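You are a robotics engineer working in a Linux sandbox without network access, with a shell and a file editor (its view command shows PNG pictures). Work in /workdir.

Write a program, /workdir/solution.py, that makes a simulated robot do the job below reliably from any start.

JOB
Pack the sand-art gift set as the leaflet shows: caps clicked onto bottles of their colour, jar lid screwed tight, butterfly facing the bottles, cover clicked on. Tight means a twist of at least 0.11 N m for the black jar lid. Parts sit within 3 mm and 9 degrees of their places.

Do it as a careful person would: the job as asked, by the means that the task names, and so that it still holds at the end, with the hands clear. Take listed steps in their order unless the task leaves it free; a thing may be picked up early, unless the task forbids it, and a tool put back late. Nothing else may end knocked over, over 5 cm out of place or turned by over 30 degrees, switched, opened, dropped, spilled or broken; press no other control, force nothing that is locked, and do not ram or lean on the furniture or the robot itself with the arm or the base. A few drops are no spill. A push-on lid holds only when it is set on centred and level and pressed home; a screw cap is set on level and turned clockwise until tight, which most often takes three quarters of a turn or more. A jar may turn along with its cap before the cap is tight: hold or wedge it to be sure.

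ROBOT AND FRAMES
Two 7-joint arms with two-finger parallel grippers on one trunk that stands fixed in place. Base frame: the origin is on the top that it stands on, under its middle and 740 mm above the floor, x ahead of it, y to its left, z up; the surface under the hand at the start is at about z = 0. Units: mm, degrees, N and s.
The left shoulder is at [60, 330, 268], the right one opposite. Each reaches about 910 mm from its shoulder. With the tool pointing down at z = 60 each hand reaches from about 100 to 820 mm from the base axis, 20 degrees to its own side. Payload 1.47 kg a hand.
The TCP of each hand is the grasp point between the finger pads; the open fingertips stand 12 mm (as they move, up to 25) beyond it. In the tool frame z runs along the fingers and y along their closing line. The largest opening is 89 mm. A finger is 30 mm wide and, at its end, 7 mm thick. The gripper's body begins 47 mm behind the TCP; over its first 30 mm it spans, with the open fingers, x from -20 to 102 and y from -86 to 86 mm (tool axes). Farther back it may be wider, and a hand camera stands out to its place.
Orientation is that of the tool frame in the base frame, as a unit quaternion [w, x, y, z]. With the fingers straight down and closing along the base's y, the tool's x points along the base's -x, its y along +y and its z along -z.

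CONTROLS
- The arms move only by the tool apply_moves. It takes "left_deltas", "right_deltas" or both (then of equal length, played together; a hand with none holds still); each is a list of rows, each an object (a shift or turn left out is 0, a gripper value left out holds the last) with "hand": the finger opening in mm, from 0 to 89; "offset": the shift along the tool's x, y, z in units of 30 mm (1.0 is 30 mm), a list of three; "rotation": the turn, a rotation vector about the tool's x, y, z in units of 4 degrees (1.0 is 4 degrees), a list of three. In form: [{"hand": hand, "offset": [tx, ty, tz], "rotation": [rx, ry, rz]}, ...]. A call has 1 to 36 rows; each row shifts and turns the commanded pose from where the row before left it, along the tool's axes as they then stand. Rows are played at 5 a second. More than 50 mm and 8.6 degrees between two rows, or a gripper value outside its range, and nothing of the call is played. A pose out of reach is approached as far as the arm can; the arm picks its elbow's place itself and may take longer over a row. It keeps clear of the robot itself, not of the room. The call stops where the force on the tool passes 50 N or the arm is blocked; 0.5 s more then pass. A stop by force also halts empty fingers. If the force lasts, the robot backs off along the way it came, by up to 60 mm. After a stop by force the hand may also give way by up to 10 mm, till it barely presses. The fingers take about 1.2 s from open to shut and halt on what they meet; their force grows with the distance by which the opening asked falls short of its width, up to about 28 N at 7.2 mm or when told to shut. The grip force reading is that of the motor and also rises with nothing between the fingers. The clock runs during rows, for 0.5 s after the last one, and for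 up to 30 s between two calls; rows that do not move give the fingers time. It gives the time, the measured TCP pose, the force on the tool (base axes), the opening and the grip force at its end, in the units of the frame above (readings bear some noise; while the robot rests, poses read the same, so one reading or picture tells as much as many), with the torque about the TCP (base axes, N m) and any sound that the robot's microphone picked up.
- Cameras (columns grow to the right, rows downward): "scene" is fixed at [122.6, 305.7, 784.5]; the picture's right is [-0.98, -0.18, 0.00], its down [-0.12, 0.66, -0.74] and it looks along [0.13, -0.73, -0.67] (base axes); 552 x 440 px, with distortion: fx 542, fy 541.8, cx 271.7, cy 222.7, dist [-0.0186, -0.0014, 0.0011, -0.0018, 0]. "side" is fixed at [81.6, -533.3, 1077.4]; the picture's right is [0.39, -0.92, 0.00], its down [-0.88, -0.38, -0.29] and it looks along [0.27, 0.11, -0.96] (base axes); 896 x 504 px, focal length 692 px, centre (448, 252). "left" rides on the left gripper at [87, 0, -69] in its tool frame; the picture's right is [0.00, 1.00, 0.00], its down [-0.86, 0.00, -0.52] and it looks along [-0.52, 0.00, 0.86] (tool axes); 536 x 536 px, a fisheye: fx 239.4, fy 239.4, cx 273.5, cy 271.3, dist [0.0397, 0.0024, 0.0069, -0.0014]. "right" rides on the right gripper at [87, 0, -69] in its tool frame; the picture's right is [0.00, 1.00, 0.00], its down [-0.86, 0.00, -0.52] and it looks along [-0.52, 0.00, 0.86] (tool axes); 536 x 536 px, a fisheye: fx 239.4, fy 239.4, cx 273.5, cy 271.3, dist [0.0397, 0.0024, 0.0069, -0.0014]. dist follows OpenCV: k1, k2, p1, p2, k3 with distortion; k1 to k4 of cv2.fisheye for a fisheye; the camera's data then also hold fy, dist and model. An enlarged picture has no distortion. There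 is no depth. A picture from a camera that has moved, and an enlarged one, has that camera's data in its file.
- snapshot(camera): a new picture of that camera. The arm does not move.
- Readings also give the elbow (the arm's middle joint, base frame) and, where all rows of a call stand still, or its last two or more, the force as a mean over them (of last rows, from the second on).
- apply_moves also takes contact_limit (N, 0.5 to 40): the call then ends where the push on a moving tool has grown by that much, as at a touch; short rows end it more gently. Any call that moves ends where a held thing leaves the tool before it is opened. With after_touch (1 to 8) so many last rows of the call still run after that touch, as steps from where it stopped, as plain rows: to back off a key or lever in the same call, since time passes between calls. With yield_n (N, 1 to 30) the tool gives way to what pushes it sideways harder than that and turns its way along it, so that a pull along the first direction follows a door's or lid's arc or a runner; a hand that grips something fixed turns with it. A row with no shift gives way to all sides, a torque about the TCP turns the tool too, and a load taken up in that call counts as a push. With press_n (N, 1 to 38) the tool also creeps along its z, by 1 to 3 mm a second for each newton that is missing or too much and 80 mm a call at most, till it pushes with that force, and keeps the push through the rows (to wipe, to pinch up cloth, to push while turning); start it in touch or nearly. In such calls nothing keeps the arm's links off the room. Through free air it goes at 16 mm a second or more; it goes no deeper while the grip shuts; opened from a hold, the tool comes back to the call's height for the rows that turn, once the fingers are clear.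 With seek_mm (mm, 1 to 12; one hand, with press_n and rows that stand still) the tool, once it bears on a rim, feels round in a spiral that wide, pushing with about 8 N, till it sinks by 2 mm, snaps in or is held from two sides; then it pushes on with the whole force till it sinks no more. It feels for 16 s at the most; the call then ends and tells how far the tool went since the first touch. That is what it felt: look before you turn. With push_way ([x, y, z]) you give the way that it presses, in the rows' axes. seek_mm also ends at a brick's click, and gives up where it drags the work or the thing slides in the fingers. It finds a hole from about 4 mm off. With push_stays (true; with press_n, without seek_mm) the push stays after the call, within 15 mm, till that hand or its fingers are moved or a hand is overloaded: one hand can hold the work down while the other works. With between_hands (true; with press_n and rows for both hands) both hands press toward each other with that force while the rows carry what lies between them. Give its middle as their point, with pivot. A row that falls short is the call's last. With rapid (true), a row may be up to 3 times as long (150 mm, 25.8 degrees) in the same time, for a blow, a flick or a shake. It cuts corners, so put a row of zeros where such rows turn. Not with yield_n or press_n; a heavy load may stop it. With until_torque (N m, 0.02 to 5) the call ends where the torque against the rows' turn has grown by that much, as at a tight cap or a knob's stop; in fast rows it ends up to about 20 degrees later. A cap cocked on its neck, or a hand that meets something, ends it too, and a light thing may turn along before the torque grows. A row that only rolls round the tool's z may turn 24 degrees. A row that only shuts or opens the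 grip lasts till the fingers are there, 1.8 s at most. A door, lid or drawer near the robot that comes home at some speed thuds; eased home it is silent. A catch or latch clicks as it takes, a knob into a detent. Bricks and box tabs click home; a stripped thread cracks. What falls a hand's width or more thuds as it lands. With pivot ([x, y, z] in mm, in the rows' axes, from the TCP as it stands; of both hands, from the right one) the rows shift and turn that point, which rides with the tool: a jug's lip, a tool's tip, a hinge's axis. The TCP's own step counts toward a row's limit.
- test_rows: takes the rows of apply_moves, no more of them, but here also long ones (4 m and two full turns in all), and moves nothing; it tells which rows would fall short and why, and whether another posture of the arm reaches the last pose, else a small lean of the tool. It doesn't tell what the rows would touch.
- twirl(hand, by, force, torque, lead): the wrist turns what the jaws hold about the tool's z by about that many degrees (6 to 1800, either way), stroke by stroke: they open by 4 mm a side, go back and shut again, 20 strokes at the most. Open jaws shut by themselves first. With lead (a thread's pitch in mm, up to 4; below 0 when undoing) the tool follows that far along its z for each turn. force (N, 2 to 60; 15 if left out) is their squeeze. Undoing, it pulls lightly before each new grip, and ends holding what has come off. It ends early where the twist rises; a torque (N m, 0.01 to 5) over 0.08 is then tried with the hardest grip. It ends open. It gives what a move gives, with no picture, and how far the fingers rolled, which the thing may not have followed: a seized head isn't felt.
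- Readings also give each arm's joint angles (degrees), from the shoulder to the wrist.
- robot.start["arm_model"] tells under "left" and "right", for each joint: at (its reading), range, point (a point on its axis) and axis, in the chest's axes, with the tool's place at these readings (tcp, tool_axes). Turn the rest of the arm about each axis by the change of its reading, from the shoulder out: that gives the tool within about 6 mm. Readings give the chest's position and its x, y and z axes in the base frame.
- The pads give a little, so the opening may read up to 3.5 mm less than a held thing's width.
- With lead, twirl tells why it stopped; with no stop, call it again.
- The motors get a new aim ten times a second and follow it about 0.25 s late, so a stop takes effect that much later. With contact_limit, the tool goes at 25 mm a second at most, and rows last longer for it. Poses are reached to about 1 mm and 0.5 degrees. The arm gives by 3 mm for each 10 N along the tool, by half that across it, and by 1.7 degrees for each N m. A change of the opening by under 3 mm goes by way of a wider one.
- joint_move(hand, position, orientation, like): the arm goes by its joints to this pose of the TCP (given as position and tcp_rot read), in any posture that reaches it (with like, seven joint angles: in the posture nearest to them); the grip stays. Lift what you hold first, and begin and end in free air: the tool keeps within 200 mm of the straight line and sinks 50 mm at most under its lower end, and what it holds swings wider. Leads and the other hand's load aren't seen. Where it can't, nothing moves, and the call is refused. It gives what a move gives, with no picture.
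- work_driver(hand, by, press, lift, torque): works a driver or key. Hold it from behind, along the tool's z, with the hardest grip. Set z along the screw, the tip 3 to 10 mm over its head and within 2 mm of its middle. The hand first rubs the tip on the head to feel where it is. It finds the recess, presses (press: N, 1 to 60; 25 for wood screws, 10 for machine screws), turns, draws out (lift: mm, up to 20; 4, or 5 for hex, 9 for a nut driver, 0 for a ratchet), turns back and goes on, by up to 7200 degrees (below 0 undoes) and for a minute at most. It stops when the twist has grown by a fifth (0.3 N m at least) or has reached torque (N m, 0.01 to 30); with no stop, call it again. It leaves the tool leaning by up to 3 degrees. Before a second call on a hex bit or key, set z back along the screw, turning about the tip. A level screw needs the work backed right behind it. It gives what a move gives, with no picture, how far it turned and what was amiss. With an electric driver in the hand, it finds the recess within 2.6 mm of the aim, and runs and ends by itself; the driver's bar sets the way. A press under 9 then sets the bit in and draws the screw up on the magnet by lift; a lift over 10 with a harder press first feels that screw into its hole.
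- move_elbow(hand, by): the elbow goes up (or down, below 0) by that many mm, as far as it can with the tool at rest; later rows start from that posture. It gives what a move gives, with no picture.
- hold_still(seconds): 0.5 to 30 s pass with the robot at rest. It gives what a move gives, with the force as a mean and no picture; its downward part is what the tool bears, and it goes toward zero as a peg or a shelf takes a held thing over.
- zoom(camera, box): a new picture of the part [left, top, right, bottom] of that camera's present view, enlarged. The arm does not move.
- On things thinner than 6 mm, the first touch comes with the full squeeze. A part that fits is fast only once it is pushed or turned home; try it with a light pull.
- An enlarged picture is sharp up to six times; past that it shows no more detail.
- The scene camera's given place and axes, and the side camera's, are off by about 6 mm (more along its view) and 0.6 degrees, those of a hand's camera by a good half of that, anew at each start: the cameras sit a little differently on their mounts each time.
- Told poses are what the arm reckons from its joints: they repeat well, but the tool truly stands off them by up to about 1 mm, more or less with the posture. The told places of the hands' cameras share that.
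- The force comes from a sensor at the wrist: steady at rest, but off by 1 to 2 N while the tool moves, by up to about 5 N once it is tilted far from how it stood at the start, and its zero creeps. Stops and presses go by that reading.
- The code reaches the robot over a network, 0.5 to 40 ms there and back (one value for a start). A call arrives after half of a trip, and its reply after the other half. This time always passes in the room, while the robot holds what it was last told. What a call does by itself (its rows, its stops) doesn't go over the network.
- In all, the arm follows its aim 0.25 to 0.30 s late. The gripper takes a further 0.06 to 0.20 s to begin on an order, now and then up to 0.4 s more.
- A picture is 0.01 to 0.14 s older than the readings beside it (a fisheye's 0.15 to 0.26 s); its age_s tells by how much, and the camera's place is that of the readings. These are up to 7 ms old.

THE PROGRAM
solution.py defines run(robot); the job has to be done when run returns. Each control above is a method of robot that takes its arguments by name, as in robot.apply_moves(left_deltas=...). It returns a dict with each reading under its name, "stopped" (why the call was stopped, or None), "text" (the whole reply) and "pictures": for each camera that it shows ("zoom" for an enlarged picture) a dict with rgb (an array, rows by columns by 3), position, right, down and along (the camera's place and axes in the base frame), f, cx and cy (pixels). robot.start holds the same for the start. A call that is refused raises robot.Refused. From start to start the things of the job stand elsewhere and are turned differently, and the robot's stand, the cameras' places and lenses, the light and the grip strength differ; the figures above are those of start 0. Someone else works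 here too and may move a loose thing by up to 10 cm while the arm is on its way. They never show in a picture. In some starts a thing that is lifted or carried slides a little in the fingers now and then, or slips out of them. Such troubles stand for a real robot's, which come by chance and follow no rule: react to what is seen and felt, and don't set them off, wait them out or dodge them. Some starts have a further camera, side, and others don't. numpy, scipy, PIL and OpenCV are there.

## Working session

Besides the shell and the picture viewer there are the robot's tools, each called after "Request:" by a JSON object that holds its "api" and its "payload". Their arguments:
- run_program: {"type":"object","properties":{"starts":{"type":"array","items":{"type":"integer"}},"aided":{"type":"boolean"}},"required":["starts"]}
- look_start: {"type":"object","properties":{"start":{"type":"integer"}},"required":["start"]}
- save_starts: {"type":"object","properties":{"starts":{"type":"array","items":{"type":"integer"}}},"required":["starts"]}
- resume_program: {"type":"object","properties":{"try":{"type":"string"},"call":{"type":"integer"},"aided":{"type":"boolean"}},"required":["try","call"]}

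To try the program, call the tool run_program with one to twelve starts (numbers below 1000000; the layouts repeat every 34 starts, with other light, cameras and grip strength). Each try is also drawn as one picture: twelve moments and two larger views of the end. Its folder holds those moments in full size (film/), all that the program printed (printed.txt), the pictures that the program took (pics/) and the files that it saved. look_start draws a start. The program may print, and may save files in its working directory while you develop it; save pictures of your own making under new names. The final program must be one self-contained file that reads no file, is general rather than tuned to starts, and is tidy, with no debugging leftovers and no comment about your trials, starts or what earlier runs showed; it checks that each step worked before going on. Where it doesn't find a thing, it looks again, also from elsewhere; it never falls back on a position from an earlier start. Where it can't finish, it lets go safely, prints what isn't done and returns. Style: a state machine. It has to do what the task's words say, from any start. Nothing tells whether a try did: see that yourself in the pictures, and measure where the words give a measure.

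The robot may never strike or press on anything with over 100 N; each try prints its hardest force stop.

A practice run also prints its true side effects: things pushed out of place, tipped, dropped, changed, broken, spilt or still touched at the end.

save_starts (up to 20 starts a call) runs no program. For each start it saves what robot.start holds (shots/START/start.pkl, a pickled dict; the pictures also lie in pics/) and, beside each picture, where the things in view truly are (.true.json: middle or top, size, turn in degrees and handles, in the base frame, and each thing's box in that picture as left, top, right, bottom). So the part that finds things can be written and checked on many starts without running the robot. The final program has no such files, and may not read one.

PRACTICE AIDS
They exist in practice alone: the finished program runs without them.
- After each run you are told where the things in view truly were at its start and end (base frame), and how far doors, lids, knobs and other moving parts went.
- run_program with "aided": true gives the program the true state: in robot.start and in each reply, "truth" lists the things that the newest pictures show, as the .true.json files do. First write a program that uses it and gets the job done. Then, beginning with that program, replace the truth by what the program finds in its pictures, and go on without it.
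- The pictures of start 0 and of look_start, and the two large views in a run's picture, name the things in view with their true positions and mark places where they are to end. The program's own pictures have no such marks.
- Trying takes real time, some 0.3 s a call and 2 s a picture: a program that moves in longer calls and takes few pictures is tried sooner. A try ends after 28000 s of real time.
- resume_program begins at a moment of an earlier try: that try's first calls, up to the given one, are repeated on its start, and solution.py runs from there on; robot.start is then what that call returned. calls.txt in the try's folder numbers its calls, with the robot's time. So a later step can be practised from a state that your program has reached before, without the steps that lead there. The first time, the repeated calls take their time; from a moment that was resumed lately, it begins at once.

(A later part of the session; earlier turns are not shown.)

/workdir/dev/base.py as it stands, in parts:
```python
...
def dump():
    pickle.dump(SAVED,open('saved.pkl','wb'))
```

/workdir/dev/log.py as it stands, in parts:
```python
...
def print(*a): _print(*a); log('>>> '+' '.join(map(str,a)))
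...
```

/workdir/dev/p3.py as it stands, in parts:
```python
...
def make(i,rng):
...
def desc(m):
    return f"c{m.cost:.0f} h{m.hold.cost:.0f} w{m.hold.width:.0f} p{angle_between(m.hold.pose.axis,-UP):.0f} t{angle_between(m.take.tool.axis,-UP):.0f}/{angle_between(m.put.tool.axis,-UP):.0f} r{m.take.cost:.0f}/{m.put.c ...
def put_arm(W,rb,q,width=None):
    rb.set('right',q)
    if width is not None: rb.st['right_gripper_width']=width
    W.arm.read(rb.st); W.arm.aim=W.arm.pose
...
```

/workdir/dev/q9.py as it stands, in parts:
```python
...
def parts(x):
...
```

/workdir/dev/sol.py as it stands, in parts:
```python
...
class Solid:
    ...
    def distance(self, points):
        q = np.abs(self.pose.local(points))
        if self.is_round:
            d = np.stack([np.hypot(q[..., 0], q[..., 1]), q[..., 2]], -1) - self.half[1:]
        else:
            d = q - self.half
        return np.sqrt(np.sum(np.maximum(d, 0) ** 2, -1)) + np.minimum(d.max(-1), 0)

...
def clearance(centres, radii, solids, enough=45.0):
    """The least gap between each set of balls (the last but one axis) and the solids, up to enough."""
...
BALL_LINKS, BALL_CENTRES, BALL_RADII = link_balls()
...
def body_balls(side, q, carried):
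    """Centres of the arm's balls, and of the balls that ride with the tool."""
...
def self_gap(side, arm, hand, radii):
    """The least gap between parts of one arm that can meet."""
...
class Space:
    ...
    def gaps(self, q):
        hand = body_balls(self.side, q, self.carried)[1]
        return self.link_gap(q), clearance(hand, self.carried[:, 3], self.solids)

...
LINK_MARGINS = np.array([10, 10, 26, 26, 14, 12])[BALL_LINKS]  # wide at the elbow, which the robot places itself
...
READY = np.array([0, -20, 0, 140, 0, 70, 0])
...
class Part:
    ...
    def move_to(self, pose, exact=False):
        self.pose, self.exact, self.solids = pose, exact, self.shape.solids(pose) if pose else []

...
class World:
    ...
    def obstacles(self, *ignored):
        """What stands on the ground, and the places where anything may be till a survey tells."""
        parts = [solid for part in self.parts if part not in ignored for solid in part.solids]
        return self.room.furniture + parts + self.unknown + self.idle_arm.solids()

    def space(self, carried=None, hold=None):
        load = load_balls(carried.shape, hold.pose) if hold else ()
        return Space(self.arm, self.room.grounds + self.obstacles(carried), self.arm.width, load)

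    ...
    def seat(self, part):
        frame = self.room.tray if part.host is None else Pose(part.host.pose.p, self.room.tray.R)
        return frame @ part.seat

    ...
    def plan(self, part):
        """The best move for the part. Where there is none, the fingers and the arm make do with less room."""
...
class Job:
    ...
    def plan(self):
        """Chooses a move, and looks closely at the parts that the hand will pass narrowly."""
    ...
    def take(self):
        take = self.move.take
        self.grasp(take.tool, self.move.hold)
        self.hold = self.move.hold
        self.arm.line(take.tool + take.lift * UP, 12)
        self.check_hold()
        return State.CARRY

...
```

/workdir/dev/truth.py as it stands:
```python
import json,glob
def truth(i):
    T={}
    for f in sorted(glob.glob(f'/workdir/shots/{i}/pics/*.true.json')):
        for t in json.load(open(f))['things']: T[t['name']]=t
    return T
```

```bash
cd /workdir && cat src/65_world.py src/70_scout.py
```

```text
# ---------------------------------------------------------------- what is known of the parts


class Part:
    """A piece of the set. Its seat is a pose in the tray's frame, or in that of the part it goes on."""

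    def __init__(self, name, shape, paint, seat, host=None):
        self.name, self.shape, self.paint, self.seat, self.host = name, shape, paint, Pose(seat), host
        self.packed = self.fastened = self.staged = False
        self.tries, self.not_at = 0, []
        self.move_to(None)

    def move_to(self, pose, exact=False):
        self.pose, self.exact, self.solids = pose, exact, self.shape.solids(pose) if pose else []

    @property
    def middle(self):
        return self.pose.at(self.shape.middle)

    def misses_at(self, pose):
        """How often it was looked for in vain at about this place."""
        return sum(np.linalg.norm(pose.at(self.shape.middle) - place) < 20 for place in self.not_at)

    @property
    def may_seat(self):
        return self.host is None or self.host.packed


def gift_set():
    """The parts in the leaflet's order."""
    def well(name, z=WELL_FLOOR):
        return (*WELLS[name][:2], z)

    bottles = [Part(f"{colour} bottle", BOTTLE, colour, well(colour)) for colour in COLOURS]
    caps = [Part(f"{host.paint} cap", CAP, host.paint, (0, 0, 44), host) for host in bottles]
    jar = Part("jar", JAR, "gold", well("jar"))
    return [*bottles, *caps, jar, Part("lid", LID, "black", (0, 0, 34), jar),
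            Part("funnel", FUNNEL, "orange", well("funnel", TRAY_TOP - 14)),
            Part("tube", TUBE, "sticks", well("tube")), Part("brush", BRUSH, "teal", well("brush")),
            Part("card", CARD, "lime", (56, 0, WELL_FLOOR)), Part("cover", COVER, "purple", (0, 0, WELL_FLOOR))]


class World:
    """The room, the parts and the arms, and the moves that the working arm can make among them."""

    def __init__(self, room, parts, arm, idle_arm):
        self.room, self.parts, self.arm, self.idle_arm = room, parts, arm, idle_arm
        self.unknown = [room.work_area]

    def obstacles(self, *ignored):
        """What stands on the ground, and the places where anything may be till a survey tells."""
        parts = [solid for part in self.parts if part not in ignored for solid in part.solids]
        return self.room.furniture + parts + self.unknown + self.idle_arm.solids()

    def space(self, carried=None, hold=None):
        load = load_balls(carried.shape, hold.pose) if hold else ()
        return Space(self.arm, self.room.grounds + self.obstacles(carried), self.arm.width, load)

    def go_to(self, posture, carried=None, hold=None):
        self.arm.travel(posture, self.space(carried, hold), self.room.tray.at((-80, 20, 260)))

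    def seat(self, part):
        frame = self.room.tray if part.host is None else Pose(part.host.pose.p, self.room.tray.R)
        return frame @ part.seat

    def off_seat(self, part):
        """How far a part is from its seat: sideways, upward and in degrees."""
        seat = self.seat(part)
        shift = part.pose.p - seat.p
        turned = min(np.linalg.norm(turn_of(part.pose.R @ twin.R.T)) for twin in part.shape.twins(seat, 2))
        return np.linalg.norm(shift[:2]), shift[2], turned

    def source(self, part, spare, own_solids=()):
        return Site(self.arm, part.shape, part.shape.twins(part.pose, 1.5 * spare), self.room.supports,
                    self.obstacles(part), spare=spare, own_solids=own_solids)

    def home(self, part):
        grounds = self.room.grounds + (part.host.solids if part.host else [])
        return Site(self.arm, part.shape, part.shape.twins(self.seat(part)), grounds,
                    self.obstacles(part, part.host))

    def stage(self, part, tilt, roll_step=180, rise=0):
        """Roomy places to leave the part at this tilt; if lying, then handy to be stood up."""
        solids, poses, costs = self.obstacles(part), [], []
        space = Space(self.arm, self.room.grounds + solids, 40)
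        for (spot, cost), yaw in product(free_spots(self.room, solids, part.pose.p), range(0, 360, 30)):
            pose = resting(part.shape, spot + rise * UP, spin(2, yaw) @ spin(1, tilt))
            poses += part.shape.twins(pose, roll_step) if tilt else [pose]
            if tilt > 45:
                righting = Pose(spot + 45 * UP, tool_axes(yaw, 55))
                cost += min(space.best_posture(righting, READY)[1], 100)
                cost += 5 * max(15 - space.hand_gap([righting])[0], 0)
            costs += [cost] * (len(poses) - len(costs))
        if not poses:
            raise Trouble(f"no room to put the {part.name} down")
        return Site(self.arm, part.shape, poses, self.room.grounds, solids, np.array(costs) - min(costs))

    def best_from(self, source, part):
        """The best move from the source: to the part's seat, or to where it is easier to take."""
        shape, tilt = part.shape, part.pose.tilt
        holds = [hold for hold in shape.holds if shape.can_seat(hold)]
        best = best_move(holds, source, self.home(part)) if part.host is None or tilt < 10 else None
        best, least = (best._replace(seats=True), best.cost) if best else (None, np.inf)
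        goals = [(50, 0)] + [(80, shape.lean)] * (tilt > shape.lean > 0)
        goals += [(150 if rest > tilt - 15 else 100, rest) for rest in shape.rests[1:] if rest < tilt + 15]
        for extra, goal in goals:
            extra += 300 * (part.staged and abs(goal - tilt) < 15)
            move = best_move(shape.holds, source, self.stage(part, goal)) if least > extra + 80 else None
            if move and move.cost + extra < least:
                best, least = move, move.cost + extra
        return best

    def rescue(self, part):
        """A move that pinches a part to get it out of a tight corner."""
        tilt = min(part.shape.rests, key=lambda rest: abs(rest - part.pose.tilt))
        swept = [solid for depth in (0, 6, 12) for solid in part.shape.solids(part.pose + -depth * UP)]
        return best_move(part.shape.pinches, self.source(part, 8.0, swept), self.stage(part, tilt, 30))

    def plan(self, part):
        """The best move for the part. Where there is none, the fingers and the arm make do with less room."""
        for self.arm.self_margin in SELF_MARGINS:
            moves = (self.best_from(self.source(part, spare), part) for spare in SPARE_OPENINGS)
            move = next(filter(None, moves), None)
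            if isinstance(part.shape, Turned) and (move is None or move.hold.cost >= POOR_HOLD):
                move = min(filter(None, (move, self.rescue(part))), key=lambda move: move.cost, default=None)
            if move:
                return move
        return None

    def doubtful(self, part, move):
        """A part whose place is known only roughly, and which the move passes narrowly or which may bar it."""
        for other in self.parts:
            if other is not part and other.pose and not other.exact:
                if move is None:
                    if other.solids[-1].distance(part.middle) < 80:
                        return other
                    continue
                tools = [station.tool + lift * UP for station in (move.take, move.put) for lift in (0, 20, 40)]
                if Space(self.arm, other.solids, move.take.opening).hand_gap(tools).min() < 11:
                    return other
        return None

    def plan_put(self, part, hold, may_seat):
        """The rest of a move for a part that is in the hand already."""
        if may_seat and part.shape.can_seat(hold):
            station = self.home(part).best_station(hold)
            if station:
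                return Move(hold, None, station, station.cost, True)
        for rise, tilt in product((0, 6, 12), (*part.shape.rests, angle_between(hold.pose.axis, -UP))):
            station = self.stage(part, tilt, 30, rise).best_station(hold)
            if station:
                return Move(hold, None, station, station.cost, False)
        raise Trouble(f"no way to put the {part.name} down")

    def viewpoint(self, target, eyes, costs):
        """The best posture in which the arm's camera looks at the target from one of the eyes."""
        space, rolls = self.space(), np.arange(0, 360, 20)
        tools = [tool_for_view(eye, target, roll) for eye in eyes for roll in rolls]
        costs = np.repeat(costs, len(rolls)) + 0.5 * angle_between([tool.axis for tool in tools], -UP)
        gaps = space.hand_gap(tools)
        costs = np.where(gaps > TRAVEL_MARGIN + 4, costs + np.maximum(35 - gaps, 0), np.inf)
        best, least = None, np.inf
        for i in np.argsort(costs):
            if costs[i] + 12 >= least:
                break
            posture, cost = space.best_posture(tools[i], self.arm.q)
            if cost + costs[i] < least:
                best, least = posture, cost + costs[i]
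        if best is None:
            raise Trouble("no place to look from")
        return best

    def look_from(self, target, eyes, costs):
        for _ in range(3):
            try:
                self.go_to(self.viewpoint(target, eyes, costs))
                return self.arm.rest()
            except NoWay:
                self.arm.shunned.append(self.arm.goal)
        raise Trouble("no way to a place to look from")

    def close_views(self, part, count):
        """Enlarged views of the part from sides that differ."""
        shape, middle = part.shape, part.middle
        bearings, slopes = np.array(list(product(range(0, 360, 30), (20, 32, 44)))).T
        eyes = middle + (150 + shape.size) * (spin(2, bearings) @ spin(1, slopes))[..., 2]
        points, solids = part.pose.at(shape.skin.points[::5]), self.obstacles(part)
        costs = np.array([-200 * in_sight(eye, points, solids).mean() for eye in eyes]) - 1.5 * slopes
        views = []
        for _ in range(count):
            self.look_from(middle, eyes, costs)
            views.append(self.arm.zoom(middle, shape.size + 24))
            costs += 3 * np.maximum(55 - angle_between(eyes - middle, views[-1].pose.p - middle), 0)
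        return views


def tool_for_view(eye, target, roll):
    """The tool's pose in which the camera sees the target from the eye, a little above the fingers."""
    along = unit(target - eye)
    down = unit(heading(roll) - along * (heading(roll) @ along))
    return Pose(eye, np.column_stack([np.cross(down, along), down, along]) @ spin(0, -15)) @ CAMERA_MOUNT.inverse()
# ---------------------------------------------------------------- keeping track of the parts

LOOKOUTS = np.array([  # the camera's place and what it looks at, in the tray's frame
    [(-40, 0, 330), (0, 0, 0)], [(-60, 210, 330), (-20, 240, 0)], [(-190, 280, 310), (-240, 290, 0)],
    [(-170, 50, 310), (-230, 40, 0)], [(-200, -200, 310), (-290, -220, 0)],
    [(-40, -210, 310), (-30, -220, 0)], [(110, -255, 300), (170, -270, 0)]], float)
TRAY_LOOKOUTS = np.array([*([80 * heading(bearing) + 230 * UP, TRAY_TOP * UP] for bearing in (250, 180, 110)),
                          *LOOKOUTS[[0, 1, 3, 5]]])
LEVELS = (0, MAT_TOP, WELL_FLOOR, TRAY_TOP)
Fit = namedtuple("Fit", "pose edges paint")


class Scout:
    """Finds the parts with the working arm's camera."""

    def __init__(self, world):
        self.world, self.arm, self.white, self.surveys = world, world.arm, None, 0

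    def go_to_lookout(self, eye, target):
        shifts = np.array(list(product((0, 40), (0, 40), (0, 30))))
        tray = self.world.room.tray
        self.world.look_from(tray.at(target), tray.at(eye + shifts), np.linalg.norm(shifts, axis=1))

    def tray_views(self, lookouts):
        views = []
        for eye, target in lookouts:
            self.go_to_lookout(eye, target)
            views.append(self.arm.zoom(self.world.room.tray.at(TRAY_TOP * UP), 115))
        return views

    def evidence(self, views):
        return [Evidence(view, self.white) for view in views]

    def finder(self, part, evidence):
        others = [(other.paint, solid) for other in self.world.parts
                  if other is not part and (other is not part.host or other.paint == part.paint or not other.packed)
                  for solid in (other.solids[:1] if other.shape is COVER else other.solids)]
        return Finder(part, evidence, self.world.room.painted + others, self.world.room)

    def screens(self, part):
        """What may hide the part's edges."""
        others = [solid for other in self.world.parts if other is not part for solid in other.solids]
        return self.world.room.furniture + [self.world.room.mat] + others

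    def survey(self):
        """Looks over the whole work place, each time from other places, and finds the loose parts anew."""
        room, loose = self.world.room, [part for part in self.world.parts if not part.packed]
        shift, views = 45 * heading(100 * self.surveys) * (self.surveys > 0), []
        self.surveys += 1
        for eye, target in LOOKOUTS:
            self.go_to_lookout(eye + shift, target)
            views.append(self.arm.snapshot())
            self.world.unknown = [room.work_area]
        for part in loose:
            part.move_to(None)
        self.white = white_point(views, room)
        evidence, grid = self.evidence(views), room.tray.at(level_grid((-400, -335), (280, 400), 0, 5))
        for kind in (Slab, Turned):
            offers = [(part, match) for part in loose if isinstance(part.shape, kind)
                      for match in self.offers(part, evidence, grid)]
            for part, match in share_out(offers).items() if offers else ():
                part.move_to(match.pose)
        self.world.unknown = []

    def offers(self, part, evidence, grid):
        """Where the part may be. A place counts for little once a close look has not found it there."""
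        finder = self.finder(part, evidence)
        matches = finder.search(grid, 10, 2)
        if part.may_seat:
            matches.append(finder.match(self.world.seat(part)))
        for match in matches:
            if match.share > 0.05:
                yield match._replace(score=match.score * 0.1 ** part.misses_at(match.pose))

    def inspect(self, part):
        """Pins the part's pose down from close by. Tells whether it is there; a second look asks for less."""
        views = self.world.close_views(part, 2)
        pose, edges, paint = self.best_fit(part, views)
        note("inspect", part, pose, edges=edges, paint=paint)
        slack = 0.15 if part.misses_at(part.pose) else 0
        if min(edges, paint) < 0.35 - slack or edges + paint < 1 - 2 * slack:
            part.not_at.append(part.middle)
            return False
        at_rest = settled(part.shape, pose, self.world.room.tray.p[2])
        if at_rest:
            pose = fit_pose(views, part.shape, at_rest, ON_LEVEL, self.screens(part), 2.2)[0]
        part.move_to(pose, exact=True)
        note("settled", part, pose)
        return True

    def best_fit(self, part, views):
        """The pose near the part's last one that edges and paint bear out best, and how well each does."""
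        shape, screens, finder = part.shape, self.screens(part), self.finder(part, self.evidence(views))
        hard = self.world.room.grounds + [solid for other in self.world.parts
                                          if other.packed and other is not part.host for solid in other.solids]

        def fit(guess, reach):
            pose, edges = fit_pose(views, shape, guess, ANY_WAY, screens, reach)
            sunk = -clearance(pose.at(shape.skin.points), 0, hard)
            return Fit(pose, edges - 0.08 * max(sunk - 2, 0), finder.match(pose).share)

        def best_of(guesses):
            return max((fit(guess, reach) for guess in guesses for reach in (5, 2.2)), key=lambda f: f.edges + f.paint)

        matches = finder.search(part.middle * [1, 1, 0] + level_grid((-24, -24), (24, 24), 0, 4), 1, 4)
        matches += [finder.improve(match.pose.at(shape.middle), match.pose.R @ spin(0, 180), False)
                    for match in matches[:1] if 45 < match.pose.tilt < 135]
        seats = [self.world.seat(part)] if part.may_seat and self.world.off_seat(part)[0] < 25 else []
        best = best_of([part.pose, *seats, *(match.pose for match in matches)])
        for lean in (25, 14):
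            if best.edges < 0.68 and isinstance(shape, Turned):
                jolts = [np.append(rise * UP, lean * heading(a)) for rise in (-7, 0, 7) for a in range(0, 360, 45)]
                best = best_of([best.pose, *(nudged(shape, best.pose, jolt) for jolt in jolts)])
        return best

    def refit(self, part, spread):
        """The part's pose as it shows from where the hand stands; None if it is not there."""
        self.arm.rest()
        view = self.arm.zoom(part.middle, part.shape.size + 18)
        pose, edges = fit_pose([view], part.shape, part.pose, spread, self.screens(part), 3.5)
        paint = self.finder(part, self.evidence([view])).match(pose).share
        note("refit", part, pose, edges=edges, paint=paint, shift=pose.at(part.shape.middle) - part.middle)
        return None if paint < 0 and edges + paint / 2 < 0.4 else pose if edges > 0.35 else part.pose

    def gone(self, parts, views):
        """Those of the parts that the views show not to be where they were."""
        evidence = self.evidence(views)
        shares = [self.finder(part, evidence).improve(part.middle, part.pose.R, part.pose.tilt < 1).share
                  for part in parts]
        note("gone", None, None, shares={part.name: round(float(share), 2) for part, share in zip(parts, shares)})
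        return [part for part, share in zip(parts, shares) if share < -0.25]

    def in_hand(self, part, hold, view):
        """The hold as the view shows it: the part may have slid, or swung between the fingers. None if it is not there."""
        down = unit(-UP @ view.tool.R * [1, 0, 1])
        pads, finder = Pose((0, 0, fingertip(hold.width) - 7)), self.finder(part, self.evidence([view]))

        def slid(x):
            shift = x[0] * down + x[1] * np.cross(Y, down) + x[2] * Y
            return (pads + shift) @ Pose((0, 0, 0), spin(1, x[3]) @ spin(0, x[4])) @ pads.inverse() @ hold.pose

        def fit(slide, swing, spread, reach):
            guess = np.array([slide, 0, 0, swing, 0])
            x, edges = fit_edges([view], part.shape, lambda x, _: view.tool @ slid(guess + x), spread, reach)
            pose = slid(guess + x)
            return Fit(pose, edges - 0.22 * np.tanh(abs(swing + x[3]) / 22), finder.match(view.tool @ pose).share)

        unmoved = fit(0, 0, [0.4, 0.4, 0.2, 0.4, 0.3], 1.8)
        swings = (0, -14, 14, -35, 35, -60, 60) if isinstance(part.shape, Turned) else (0,)
        best = max((fit(slide, swing, [3, 0.4 + abs(swing) / 15, 0.2, 3 + abs(swing) / 8, 0.3], 4)
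                    for slide, swing in product((0, 6, 12), swings)), key=lambda f: f.edges + 0.3 * f.paint)
        note("in hand", part, view.tool @ hold.pose, unmoved=unmoved.edges, share=best.edges, paint=best.paint, x=np.append((hold.pose.inverse() @ best.pose).p, turn_of(hold.pose.R.T @ best.pose.R)))
        if best.edges < 0.45 and best.paint < -0.4:
            return None
        return hold._replace(pose=best.pose) if best.edges > unmoved.edges + 0.15 else hold

    def seat_shift(self, part, hold, view):
        """How far the part's seat shows off its reckoned place, as the arm stands."""
        screens = self.screens(part.host or part) + part.shape.solids(view.tool @ hold.pose)
        screens = [solid for solid in screens if solid is not self.world.room.insert]
        shape, pose = (part.host.shape, part.host.pose) if part.host else (TrayTop(), self.world.room.tray)
        x, share = fit_edges([view], shape, lambda x, _: pose + (*x, 0), [1, 1], 2.5, solids=screens)
        note("seat", None, None, share=share, x=x)
        return np.append(x, 0) * (share > 0.2)


def settled(shape, pose, ground):
    """The pose at rest on something level, if it is nearly that."""
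    tilt = min(shape.rests, key=lambda rest: abs(rest - pose.tilt))
    axis = spin(2, np.degrees(np.arctan2(pose.axis[1], pose.axis[0]))) @ spin(1, tilt) @ UP
    middle, R = pose.at(shape.middle), shortest_turn(pose.axis, axis) @ pose.R
    rests = [resting(shape, np.append(middle[:2], ground + level), R) for level in LEVELS]
    nearest = min(rests, key=lambda rest: abs(rest.at(shape.middle)[2] - middle[2]))
    return nearest if abs(tilt - pose.tilt) < 11 and abs(nearest.at(shape.middle)[2] - middle[2]) < 3 else None
```

```bash
cd /workdir && cat src/80_job.py; cat dev/log.py dev/build.py dev/p3.py
```

```text
# ---------------------------------------------------------------- the job

State = Enum("State", "FIND_TRAY CALIBRATE SURVEY CHOOSE AUDIT INSPECT PLAN APPROACH TAKE CARRY SET_DOWN INSERT "
                      "CLICK RELEASE SCREW CHECK RECOVER FINISH DONE")
PARKED = np.array([-45, -10, 0, 110, 0, 80, -135.0])
MOST_TRIES, MOST_TROUBLES = 10, 8
ENTRY_DEPTH = {CAP: 9, LID: 8}  # how far a part goes down over its host; the others go into the tray
LOOSE_HEIGHT = {CAP: 3, LID: 4, COVER: 3}  # how far it stands above its seat till it is fastened
IN_ITS_HOLE = 5  # a part this near its seat and down at its height is centred by the hole itself
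NUDGES = np.array(list(product((0, 1, -1), (0, 1.5, -1.5), [0])))  # where the card is tried round its slot
CLICK_FORCES = {CAP: (14, 19), COVER: (14, 22, 30, 38)}
TIGHTENING_TWISTS = (0.21, 0.19, 0.19, 0.17, 0.16, 0.15, 0.14)
FROM_ABOVE = Hold(Pose((0, 0, fingertip(40.4) + 1.5), DOWN).inverse(), 40.4, 0)


class Job:
    """The state machine. Each state is a method that does one step, checks it and names the next state."""

    def __init__(self, robot):
        self.robot, self.arm, self.idle_arm = robot, Arm(robot, "right"), Arm(robot, "left")
        self.parts, self.world, self.scout = gift_set(), None, None
        self.part = self.move = self.hold = None
        self.state, self.troubles, self.audited = State.FIND_TRAY, 0, False

    def run(self):
        while self.state is not State.DONE:
            note("state", self.part, None, state=self.state.name)
            try:
                self.state = getattr(self, self.state.name.lower())()
            except (Trouble, self.robot.Refused) as trouble:
                print(f"{self.state.name}, {self.part.name if self.part else 'start'}: {trouble}")
                self.troubles += 1
                self.state = (State.DONE if self.state is State.FINISH else
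                              State.RECOVER if self.troubles < MOST_TROUBLES else State.FINISH)
        left = [part.name for part in self.parts if not part.packed]
        print("Not done: " + ", ".join(left) if left else "The gift set is packed.")

    # ---- getting to know the place

    def find_tray(self):
        views = [self.arm.first_view, self.idle_arm.first_view]
        for shift in (-120, -120, 360, None):
            score, tray = max(map(spot_tray, views), key=lambda pair: pair[0])
            note("tray", None, tray, score=score)
            if score > 0.45:
                self.world = World(Room(tray), self.parts, self.arm, self.idle_arm)
                self.scout = Scout(self.world)
                return State.CALIBRATE
            if shift:
                self.idle_arm.line(self.idle_arm.aim + shift * Y, contact_limit=8)
                self.idle_arm.rest()
                views = [self.idle_arm.snapshot()]
        print("The tray is nowhere to be seen.")
        return State.DONE

    def calibrate(self):
        """Parks the idle arm, and measures the tray's place and how the camera sits on the working hand."""
        World(self.world.room, self.parts, self.idle_arm, self.arm).go_to(PARKED)
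        self.arm.grip(0)
        views = self.scout.tray_views(TRAY_LOOKOUTS)
        mount_error, tray, share = calibrate(views, spot_tray(views[1])[1])
        note("calibrated", None, tray, share=share, error=mount_error)
        if share < 0.4:
            raise Trouble("the tray's holes do not show clearly")
        self.arm.mount_error, self.world.room = mount_error, Room(tray)
        return State.SURVEY

    def survey(self):
        self.arm.grip(0)
        for _ in range(3):
            self.scout.survey()
            note("survey", None, None, parts=self.parts)
            if all(part.pose for part in self.parts):
                break
        return State.CHOOSE

    def choose(self):
        part = next((part for part in self.parts if not part.packed), None)
        if part is not self.part:
            self.part, self.troubles, self.arm.shunned = part, 0, []
        if part is None or part.tries >= MOST_TRIES:
            return State.FINISH
        if part.pose is None:
            raise Trouble("not found")
        return State.AUDIT if part.shape is COVER and not self.audited else State.INSPECT

    def audit(self):
        """Makes sure that everything is still in its place before the cover goes on."""
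        missing = self.scout.gone([part for part in self.parts if part.packed], self.scout.tray_views(TRAY_LOOKOUTS[:3]))
        for part in missing:
            part.packed = False
        self.audited = True
        return State.CHOOSE

    # ---- taking a part

    def inspect(self):
        part = self.part
        part.tries += 1
        if not self.scout.inspect(part):
            raise Trouble("not where it was seen")
        sideways, above, turned = self.world.off_seat(part)
        if part.fastened and part.shape in CLICK_FORCES and sideways < 8 and above < 8:
            return self.packed()
        if sideways < IN_ITS_HOLE and turned < 7 and above < LOOSE_HEIGHT.get(part.shape, 0) + 2.5:
            if part.shape not in LOOSE_HEIGHT or part.fastened and above < 1.5:
                return self.packed()
            if part.shape is LID:
                return State.SCREW
        return State.PLAN

    def plan(self):
        """Chooses a move, and looks closely at the parts that the hand will pass narrowly."""
        for _ in self.parts:
            self.move = self.world.plan(self.part)
            doubtful = self.world.doubtful(self.part, self.move)
            note("plan", self.part, None, move=self.move, doubtful=doubtful and doubtful.name)
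            if doubtful is None:
                break
            if not self.scout.inspect(doubtful):
                raise Trouble(f"the {doubtful.name} is not where it was seen")
        if self.move is None:
            raise Trouble("no way to take it")
        return State.APPROACH

    def approach(self):
        """Goes to just above the part, and makes sure that it and its neighbours have not been moved."""
        part, take = self.part, self.move.take
        self.arm.grip(take.opening)
        self.world.go_to(take.posture)
        pose = self.scout.refit(part, SLIGHTLY)
        if pose is None:
            raise Trouble("no longer there")
        near = [other for other in self.parts if other.pose and other is not part and not other.packed
                and np.linalg.norm(other.middle - part.middle) < 220]
        for other in self.scout.gone(near, [self.arm.snapshot()]) if near and self.troubles < 3 else ():
            raise Trouble(f"the {other.name} is no longer there")
        self.move = self.move._replace(take=take._replace(tool=pose @ part.pose.inverse() @ take.tool))
        part.move_to(pose, exact=True)
        return State.TAKE

    def take(self):
        take = self.move.take
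        self.grasp(take.tool, self.move.hold)
        self.hold = self.move.hold
        self.arm.line(take.tool + take.lift * UP, 12)
        self.check_hold()
        return State.CARRY

    def grasp(self, tool, hold):
        self.arm.place(tool + 36 * UP)
        if self.arm.lower(tool, 7, step=5) > 2.5:
            raise Trouble("the fingers met something on their way down")
        self.arm.grip(0)
        self.arm.rest()
        note("grasp", self.part, tool @ hold.pose, width=self.arm.width, wanted=hold.width, force=self.arm.force)
        if not -4 < self.arm.width - hold.width < 3 or self.arm.width < 2:
            self.arm.grip(hold.width + SPARE_OPENINGS[1])
            raise Trouble("the fingers did not close on it")

    def is_held(self):
        return self.hold is not None and self.arm.width > max(self.hold.width - 5, 2)

    def check_hold(self):
        self.arm.rest()
        if not self.is_held():
            raise Trouble("it slipped out of the fingers")

    # ---- putting it down

    def look_at_hold(self):
        """Measures how the part sits in the fingers, in a view that also shows what is below it."""
        self.check_hold()
        middle = (self.arm.pose @ self.hold.pose).at(self.part.shape.middle)
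        view = self.arm.zoom(middle - 10 * UP, self.part.shape.size + 28)
        hold = self.scout.in_hand(self.part, self.hold, view)
        if hold is None and self.move.seats:
            raise Trouble("it does not show between the fingers")
        self.hold = hold or self.hold
        return view

    def put_pose(self):
        return self.move.put.part @ self.hold.pose.inverse()

    def carry(self):
        self.world.go_to(self.move.put.posture, self.part, self.hold)
        self.look_at_hold()
        change = self.move.put.tool.inverse() @ self.put_pose()
        if np.linalg.norm(change.p) > 5 or np.linalg.norm(turn_of(change.R)) > 5:
            print(f"The {self.part.name} has slid in the fingers.")
            self.move = self.world.plan_put(self.part, self.hold, self.move.seats)
            return State.CARRY
        return State.INSERT if self.move.seats else State.SET_DOWN

    def set_down(self):
        """Lowers the part till it touches. The first time that this comes early, another place is tried."""
        part, tool = self.part, self.put_pose()
        self.arm.place(tool + 36 * UP)
        if self.arm.lower(tool + -5 * UP, 3, step=2) > 17 and not self.world.unknown:
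            self.world.unknown.append(Solid.cylinder(Pose(self.move.put.part.p * [1, 1, 0]), 15, 0, 25))
            raise Trouble("something is in the way")
        pose = self.move.put.part
        if pose.tilt <= part.shape.lean + 1:
            pose = Pose(np.append(pose.p[:2], self.world.room.floor(pose.p)), shortest_turn(pose.axis, UP) @ pose.R)
        part.move_to(pose)
        part.staged = True
        return State.RELEASE

    def insert(self):
        """Lines the part up just above its seat and lowers it in; feels for the way in if it bears on the rim."""
        part, arm = self.part, self.arm
        depth = ENTRY_DEPTH.get(part.shape, TRAY_TOP - WELL_FLOOR)
        allowed = LOOSE_HEIGHT.get(part.shape, 1) + 2.5
        hover, on_rim = (depth + 7) * UP, max(allowed, depth - 7)
        arm.place(self.put_pose() + hover)
        view = self.look_at_hold()
        tool = self.put_pose() + self.scout.seat_shift(part, self.hold, view)
        for nudge in NUDGES[:None if part.shape is CARD else 1] @ self.world.room.tray.R.T:
            arm.place(tool + nudge + hover)
            arm.tare()
            short = arm.lower(tool + nudge + -4 * UP, 6, step=2.5) - 4
            note("insert", part, arm.pose @ self.hold.pose, short=short, force=arm.force - arm.free_force, sounds=arm.sounds)
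            if short < on_rim:
                break
        if short > allowed and not arm.heard_click():
            arm.press(-10 * UP, seek_mm=4)
            short = arm.pose.p[2] - tool.p[2]
            note("seek", part, arm.pose @ self.hold.pose, short=short, text=arm.stopped)
            arm.ease()
        self.check_hold()
        if short > on_rim and not arm.heard_click():
            raise Trouble("it does not go in")
        part.move_to(self.move.put.part + LOOSE_HEIGHT[LID] * (part.shape is LID) * UP, exact=True)
        return State.CLICK if part.shape in CLICK_FORCES else State.RELEASE

    def click(self):
        """Presses a cap or the cover home, harder till it is heard to click."""
        for force in CLICK_FORCES[self.part.shape]:
            self.arm.press(-force * UP)
            note("click", self.part, self.arm.pose @ self.hold.pose, force=self.arm.force - self.arm.free_force, sounds=self.arm.sounds)
            self.part.fastened = self.arm.heard_click()
            if self.part.fastened:
                break
        self.arm.ease()
        return State.RELEASE

    def release(self):
        self.let_go(self.move.put)
        if not self.move.seats:
            return State.CHOOSE
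        return State.SCREW if self.part.shape is LID else State.CHECK

    def let_go(self, station):
        self.arm.grip(station.opening)
        self.hold = None
        if self.arm.width < station.opening - 3:
            self.arm.rest()
        if not self.arm.line(self.arm.aim + station.lift * UP, 15):
            raise Trouble("the hand does not come free")

    def screw(self):
        """Turns the lid on in strokes. The hand presses the jar down, and for the last ones wedges it in its well."""
        lid, arm = self.part, self.arm
        station = self.world.home(lid).best_station(FROM_ABOVE)
        if station is None:
            raise Trouble("no room to turn it")
        arm.grip(station.opening)
        self.world.go_to(station.posture)
        pose = self.scout.refit(lid, SLIGHTLY)
        if pose is None:
            raise Trouble("it is not on the jar")
        arm.tare()
        grip = Pose(pose.p, spin(2, arm.q[6] + 75) @ station.part.R) @ FROM_ABOVE.pose.inverse()
        self.grasp(grip, FROM_ABOVE)
        lowest = self.world.seat(lid).p[2] - pose.p[2]
        for strokes in range(6):
            if self.stroke(grip + max(-1.2 * strokes, lowest) * UP, -10 * UP, 0.07, 10):
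                break
        across = grip.R @ heading(110)
        wedge = 15 * (across * np.sign(across @ (self.world.room.tray.p - grip.p)) - UP)
        lid.fastened = any(self.stroke(grip + lowest * UP, wedge, twist, 4) for twist in TIGHTENING_TWISTS)
        lid.move_to(self.world.seat(lid), exact=True)
        self.let_go(station)
        return State.CHECK

    def stroke(self, grip, push, twist, speed):
        """Takes the lid anew and turns it. Tells whether the twist was reached, with the fingers still on it."""
        arm = self.arm
        if np.linalg.norm(turn_of(grip.R.T @ arm.pose.R)) + np.linalg.norm(grip.p - arm.pose.p) > 2:
            arm.grip(FROM_ABOVE.width + SPARE_OPENINGS[0])
            arm.aim = arm.pose
            arm.line(grip)
            arm.grip(0)
        arm.press(push, [{}] * 6 + [{"rotation": [0, 0, speed / 4]}] * 15, until_torque=twist)
        reached = "torque" in str(arm.stopped) and arm.pose.p[2] > grip.p[2] - 13
        note("stroke", None, None, press=push, until=twist, turned=turn_of(grip.R.T @ arm.pose.R)[2], twist=arm.torque[2], force=arm.force, dz=arm.pose.p - grip.p, q7=arm.q[6], reached=reached)
        arm.ease()
        return reached

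    def check(self):
        """Looks whether the part sits at its seat. In doubt, it is inspected from all sides."""
        part = self.part
        pose = self.scout.refit(part, IN_SEAT)
        if pose is None or pose is part.pose or part.shape in LOOSE_HEIGHT and not part.fastened:
            return State.INSPECT
        part.move_to(pose, exact=True)
        sideways, above, turned = self.world.off_seat(part)
        return self.packed() if sideways < IN_ITS_HOLE and abs(above) < 1.5 and turned < 6 else State.INSPECT

    def packed(self):
        part = self.part
        part.move_to(self.world.seat(part), exact=True)
        part.packed = True
        note("packed", part, part.pose)
        return State.CHOOSE

    # ---- when something goes wrong, and the end

    def recover(self):
        """Backs away upward. What is still in the hand is put down, and then everything is looked at again."""
        self.arm.shunned.append(self.arm.goal)
        self.arm.line(self.arm.aim + (self.arm.perch.p - self.arm.aim.p) * UP, 8, contact_limit=10)
        if self.is_held():
            self.move = self.world.plan_put(self.part, self.hold, False)
            return State.CARRY
        self.hold = None
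        return State.SURVEY if self.arm.mount_error.any() else State.CALIBRATE

    def finish(self):
        """Lets go of whatever is in the hand, low down, and takes the hand clear."""
        if self.is_held():
            self.arm.lower(self.arm.aim + -self.arm.aim.p[2] * UP, 4)
            self.arm.grip(self.hold.width + SPARE_OPENINGS[0])
            self.arm.line(self.arm.aim + 60 * UP)
        self.scout.go_to_lookout(*LOOKOUTS[3])
        return State.DONE


def run(robot):
    Job(robot).run()
import pickle, time, traceback
np.set_printoptions(precision=2,suppress=True,linewidth=200)
SHOTS=[]; LOG=open('log.txt','w'); SPY=None; T0=time.process_time()
def key(n):
    w=n.split(); return w[0]+' '+w[-1] if w[-1] in('bottle','cap') else 'card' if 'card' in n else w[-1]
class Spy:
    def __init__(s,robot): s.robot=robot; s.truth={}; s.n=0; s.pics=0; s.state=''; s.note(robot.start)
    def note(s,r):
        for t in r.get('truth') or []: s.truth[key(t['name'])]=dict(t,at=s.n)
        if 'right_position' in r: s.last=r
    def __getattr__(s,n):
        a=getattr(s.robot,n)
        if n in('start','Refused'): return a
        def f(**k):
            s.n+=1
            try: r=a(**k)
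            except s.robot.Refused as e: s.n-=REFUSED_UNCOUNTED; log(f'    !! {n} refused: {e}'); raise
            s.note(r)
            if r.get('heard'): log(f'    !! heard {r["heard"]} in {n}')
            if r.get('stopped') and 'changed by as much' not in r['stopped']: log(f'    !! {n} stopped: {r["stopped"][:260]}')
            if n in('zoom','snapshot'):
                c=k['camera']; s.pics+=1; pic=dict(list(r['pictures'].values())[0]); pic['rgb']=cv2.imencode('.png',pic['rgb'])[1]
                SHOTS.append(dict(tag=s.state,n=s.n,pic=pic,p=s.last[c+'_position'],width=s.last[c+'_gripper_width'],truth=r.get('truth')))
            return r
        return f
def log(s): LOG.write(s+'\n'); LOG.flush()
def fmt(v):
    if isinstance(v,(float,np.floating)): return f'{v:.2f}'
    if isinstance(v,Move): return f"c{v.cost:.0f} h{v.hold.cost:.0f} w{v.hold.width:.0f} p{angle_between(v.hold.pose.axis,-UP):.0f} t{angle_between(v.take.tool.axis,-UP):.0f}/{angle_between(v.put.tool.axis,-UP):.0f} r{v.take.cost:.0f}/{v.put.cost:.0f} lift{v.take.lift:.0f}/{v.put.lift:.0f} open{v.take.opening:.0f} {'seat' if v.seats else 'stage%.0f'%v.put.part.tilt+str((v.put.part.p-JOB.world.room.tray.p).round())}"
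    return str(v)
def versus(part,pose):
    t=SPY.truth.get(part.name)
    if not t: return ''
    c=pose.at(part.shape.middle if part.shape is not COVER else (0,0,51.5))
    return f" err{(c-t['centre']).round(1)} tilt {pose.tilt:.0f}/{t['tilt']}"+('' if SPY.n-t['at']<2 else ' (old)')
def note(tag,part,pose,**k):
    if tag=='state':
        checkpoint(); SPY.state=k['state']+' '+(part.name if part else ''); log(f"[{SPY.n} p{SPY.pics} t{SPY.last['time_s']:.0f} cpu{time.process_time()-T0:.0f}] {SPY.state}"); return
    if tag=='survey':
        for p in k['parts']:
            if not p.packed: log(f'    {p.name} '+(f'{(p.middle-JOB.world.room.tray.p).round()}'+versus(p,p.pose) if p.pose else 'NOT FOUND'))
        return
    s=f'  {tag}'+(f' {part.name}' if part and not SPY.state.endswith(part.name) else '')
    if pose: s+=versus(part,pose) or f' {pose.p.round(1)} tilt {pose.tilt:.0f}' if part else f' {pose.p} {turn_of(pose.R)}'
    log(s+' '+' '.join(f'{a}={fmt(v)}' for a,v in k.items()))
_print=print
def print(*a): _print(*a); log('>>> '+' '.join(map(str,a)))
import io
REFUSED_UNCOUNTED=1; RESUME=None; PROBE=None; CK={}
SINGLES='BOTTLE CAP JAR LID FUNNEL TUBE BRUSH CARD COVER'.split()
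class Out(pickle.Pickler):
    def persistent_id(s,o):
        if o is SPY: return 'SPY'
        if isinstance(o,View): return 'view'
        if isinstance(o,State): return 'state '+o.name
        if isinstance(o,type) and globals().get(o.__name__) is o and o.__module__==Job.__module__: return o.__name__
        if isinstance(o,(Turned,Slab)): return next(n for n in SINGLES if globals()[n] is o)
class In(pickle.Unpickler):
    def persistent_load(s,n): return s.view if n=='view' else State[n[6:]] if n.startswith('state ') else globals()[n]
def checkpoint():
    b=io.BytesIO(); Out(b).dump(JOB); CK[SPY.n]=b.getvalue()
def restored(run,n):
    import glob
    D=pickle.load(open(glob.glob(f'/workdir/runs/{run}*')[0]+'/saved.pkl','rb')); u=In(io.BytesIO(D['ck'][n])); u.view=D['lens']=View(*D['lens']); SPY.n=n
    global LENS; LENS=None
    return u.load()
def run(robot):
    global SPY,JOB
    SPY=Spy(robot); JOB=restored(*RESUME) if RESUME else Job(SPY)
    lens=JOB.arm.first_view; cam=camera_on(lens.tool,np.zeros(6)).R
    lens=(dict(rgb=lens.rgb.astype(np.uint8),right=cam[:,0],down=cam[:,1],along=cam[:,2],f=lens.focal[0],fy=lens.focal[1],cx=lens.centre[0],cy=lens.centre[1],dist=lens.bend,model='fisheye'),lens.tool.p,89,np.zeros(6))
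    try: PROBE(JOB) if PROBE else JOB.run()
    except Exception: log(traceback.format_exc()); raise
    finally:
        w=JOB.world
        pickle.dump(dict(shots=SHOTS,ck=CK,lens=lens,e=JOB.arm.mount_error,tray=(w.room.tray.p,w.room.tray.R),white=JOB.scout.white,poses={p.name:(p.pose.p,p.pose.R,p.packed) for p in JOB.parts if p.pose}),open('saved.pkl','wb'))
import glob,sys,re
def source(notes=True):
    s='\n\n'.join(open(f).read().rstrip('\n')+'\n' for f in sorted(glob.glob('/workdir/src/*.py')))
    s=s.replace('Rotation\n\n\n# ---','Rotation\n\n# ---',1)
    return s if notes else ''.join(l for l in s.splitlines(True) if not l.lstrip().startswith('note('))
if __name__=='__main__':
    open('/workdir/dev/sol.py','w').write(source()+'\n\ndef note(*a,**k): pass\n')
    if len(sys.argv)>1:
        s=source('final' not in sys.argv)
        for f in sys.argv[1:]:
            if f!='final': s+='\n\n'+open(f).read()
        open('/workdir/solution.py','w').write(s)
from lib import *
import time,sol,glob,os
from truth import truth
from fake import Fake
def key(n):
    w=n.split(); return w[0]+' '+w[-1] if w[-1] in('bottle','cap') else 'card' if 'card' in n else w[-1]
KNOWN=pickle.load(open('/workdir/dev/tilted.pkl','rb')) if os.path.exists('/workdir/dev/tilted.pkl') else {}
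def true_pose(t,shape,tray,rng):
    c=np.array(t['centre'],float)
    if t['tilt']<3: return Pose([c[0],c[1],12.2 if c[2]-shape.height/2>6 else 0])
    away=0 if c[0]>tray.p[0] else 180
    if t['tilt']==90: yaw=min((t['yaw']+90,t['yaw']-90),key=lambda y:abs((y-away+180)%360-180))
    elif t['tilt']<40: yaw=away
    else: yaw=away+rng.uniform(-60,60)
    return resting(shape,c*[1,1,0],spin(2,yaw)@spin(1,t['tilt']))
def make(i,rng):
    T=truth(i); c=np.array(T['butterfly card pack']['centre']); tray=Pose([c[0]+145,c[1]-257.5,0]); room=Room(tray)
    parts=gift_set(); rb=Fake(i,vars(sol)); rb.set('left',np.array([-45,-10,0,110,0,80,-135.])); rb.start=dict(rb.st)
    L,R=Arm(rb,'left'),Arm(rb,'right')
    for n,t in T.items():
        for p in parts:
            if p.name==key(n): p.move_to(Pose(*KNOWN[i,p.name]) if (i,p.name) in KNOWN else true_pose(t,p.shape,tray,rng))
    parts[-1].move_to(tray@Pose((5,246,12.2),spin(2,90*(i in(0,8,12,30)))))
    return World(room,parts,R,L),rb
def desc(m):
    return f"c{m.cost:.0f} h{m.hold.cost:.0f} w{m.hold.width:.0f} p{angle_between(m.hold.pose.axis,-UP):.0f} t{angle_between(m.take.tool.axis,-UP):.0f}/{angle_between(m.put.tool.axis,-UP):.0f} r{m.take.cost:.0f}/{m.put.cost:.0f}"
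def put_arm(W,rb,q,width=None):
    rb.set('right',q)
    if width is not None: rb.st['right_gripper_width']=width
    W.arm.read(rb.st); W.arm.aim=W.arm.pose
STAT=[]
def go(W,rb,what,q,carried=None,hold=None):
    t=time.time(); sp=W.space(carried,hold)
    try: r=sp.route(W.arm.q,q,W.room.tray.at((-80,20,260)))
    except Trouble: print('   NO ROUTE',what,W.arm.q.round(),q.round()); put_arm(W,rb,q); return
    P=np.vstack([W.arm.q,*r]); L=joint_distance(P[1:],P[:-1]).sum(); t=time.time()-t
    Q=np.vstack([np.linspace(a,b,40) for a,b in zip(P,P[1:])]); far=np.minimum(np.abs(Q-P[0]).max(1),np.abs(Q-P[-1]).max(1))>30
    g=sp.gaps(Q[far])[1].min() if far.any() else 45
    if t>4 or L>330 or g<25 or Q[:,5].min()<15: print(f'   route {what}: t{t:.1f} len{L:.0f} hops{len(r)} berth{g:.0f} q6min{Q[:,5].min():.0f}')
    put_arm(W,rb,q)
if __name__=='__main__':
  for i in map(int,sys.argv[1:]):
    rng=np.random.default_rng(i); W,rb=make(i,rng); t00=time.time(); W.unknown=[]
    W.look_from=lambda target,eyes,costs: go(W,rb,'look '+p.name,W.viewpoint(target,eyes,costs))
    W.arm.zoom=lambda *a: namedtuple('V','pose')(camera_on(W.arm.pose,np.zeros(6)))
    put_arm(W,rb,READY*1.+[0,0,0,-20,0,0,0],0)
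    for p in W.parts:
        for k in range(5):
            if not p.pose: print(i,p.name,'unknown'); break
            try: W.close_views(p,2)
            except Trouble as e: print(i,p.name,e)
            t0=time.time(); rel=(p.middle-W.room.tray.p).round(); m=W.plan(p)
            if not m: print(i,p.name,rel,round(p.pose.tilt),'FAIL',round(time.time()-t0,1)); break
            if m.cost>130 or not m.seats or p.pose.tilt>3 or time.time()-t0>10: print(i,p.name,rel,round(p.pose.tilt),'direct' if m.seats else f'stage {m.put.part.tilt:.0f} {(m.put.part.p-W.room.tray.p).round()[:2]}',desc(m),f'o{m.take.opening-m.hold.width:.0f}',round(time.time()-t0,1),m.take.posture.round() if m.take.cost>80 else '',m.put.posture.round() if m.put.cost>80 else '')
            put_arm(W,rb,W.arm.q,m.take.opening); go(W,rb,'approach '+p.name,m.take.posture)
            put_arm(W,rb,W.arm.q,m.hold.width); go(W,rb,'carry '+p.name,m.put.posture,p,m.hold); put_arm(W,rb,W.arm.q,m.put.opening)
            if m.seats: break
            p.staged=True; p.move_to(m.put.part if m.put.part.tilt>45 else Pose([*m.put.part.p[:2],W.room.floor(m.put.part.p)]))
        p.move_to(W.seat(p)); p.packed=True
    print(i,'time',round(time.time()-t00),flush=True)
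```

```bash
cd /workdir && python3 dev/build.py && cd dev && time python3 p3.py 4
```

```text
4 yellow bottle [-259. -255.   14.] 90 stage 90 [  47. -203.] c76 h6 w28 p100 t10/10 r45/18 o10 15.4  
4 yellow bottle [  60. -180.   26.] 90 direct c136 h29 w28 p50 t40/50 r20/28 o10 1.9  
4 green bottle [-244.  -91.   14.] 90 stage 90 [-258.   60.] c92 h12 w28 p120 t30/30 r11/13 o10 11.6  
4 green bottle [-285.   60.   14.] 90 direct c167 h28 w28 p40 t50/40 r61/21 o10 2.5  
   NO ROUTE carry green bottle [ 91. -20.  35. 174. -35.  58. 150.] [ -1.  11.  -2. 125.  35.  72.  38.]
4 red cap [ 116. -311.   17.] 35 stage 0 [  45. -180.] c255 h133 w6 p50 t33/50 r43/25 o10 5.9  
4 time 58
real	0m58.329s
user	0m59.690s
sys	0m0.148s
```

```bash
cd /workdir/dev && cat > t22.py <<'EOF'
from p3 import *
import p3
i=4
rng=np.random.default_rng(i); W,rb=make(i,rng); W.unknown=[]
print(W.room.tray.p)
for p in W.parts[:2]: p.move_to(W.seat(p)); p.packed=True
p=W.parts[2]
put_arm(W,rb,READY*1.+[0,0,0,-20,0,0,0],0)
m=W.plan(p); print(desc(m), m.put.part.p-W.room.tray.p, m.put.part.axis)
p.staged=True; p.move_to(m.put.part)
m=W.plan(p); print(desc(m),m.take.posture.round(),m.put.posture.round(), m.take.tool.p, m.take.tool.axis)
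put_arm(W,rb,m.take.posture,28)
sp=W.space(p,m.hold)
Q=np.linspace(m.take.posture,m.put.posture,21)
arm,hand=body_balls('right',Q,sp.guard)
print(np.round(clearance(arm,BALL_RADII+LINK_MARGINS,sp.solids)))
print(np.round(self_gap('right',arm,hand,sp.guard[:,3])))
print(np.round(sp.gaps(Q)[1]))
for s in W.obstacles(p):
    g=(s.distance(arm)-BALL_RADII-LINK_MARGINS)
    if g.min()<5: print(s.pose.p.round(),s.half.round(),g.min(1).round(),BALL_LINKS[g.argmin(1)])
pickle.dump((m.take.posture,m.put.posture),open('/tmp/l4.pkl','wb'))
EOF
time python3 t22.py
```

```text
[ 416.  -212.5    0. ]
c92 h12 w28 p120 t30/30 r11/13 [-258.5   60.    14. ] [-1.  0.  0.]
c167 h28 w28 p40 t50/40 r61/21 [ 91. -20.  35. 174. -35.  58. 150.] [ -1.  11.  -2. 125.  35.  72.  38.] [ 108.12 -152.5    29.07] [ 0.77 -0.   -0.64]
[ 45.  28.  10. -14. -35. -27. -34. -16.  12.  44.  45.  45.  45.  45.  45.  45.  45.  45.  45.  45.  45.]
[36. 50. 58. 63. 70. 78. 83. 87. 87. 87. 87. 87. 87. 87. 86. 86. 86. 86. 86. 86. 85.]
[ 36.  32.  16.   2. -11. -15. -17.  -0.  16.  26.  15.   1. -16. -22.  -9.  13.  23.  19.  24.  12.  19.]
[-20.   0.  95.] [100.  50.  95.] [ 48.  28.  10.  -6. -18. -27. -34. -16.  12.  44.  76. 111. 146. 161. 158. 156. 153. 152. 151. 150. 150.] [5 5 5 5 5 5 5 5 5 5 5 5 5 1 1 1 1 1 1 1 1]
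[-80.   0. 475.] [ 80.  35. 475.] [ 57.  36.  10. -14. -35. -24.  11.  40.  66.  97. 124. 147. 166. 163. 159. 157. 156. 156. 156. 157. 159.] [5 5 5 5 5 5 5 5 5 5 3 3 1 1 1 1 1 1 1 1 1]
real	0m14.793s
user	0m15.453s
sys	0m0.048s
```

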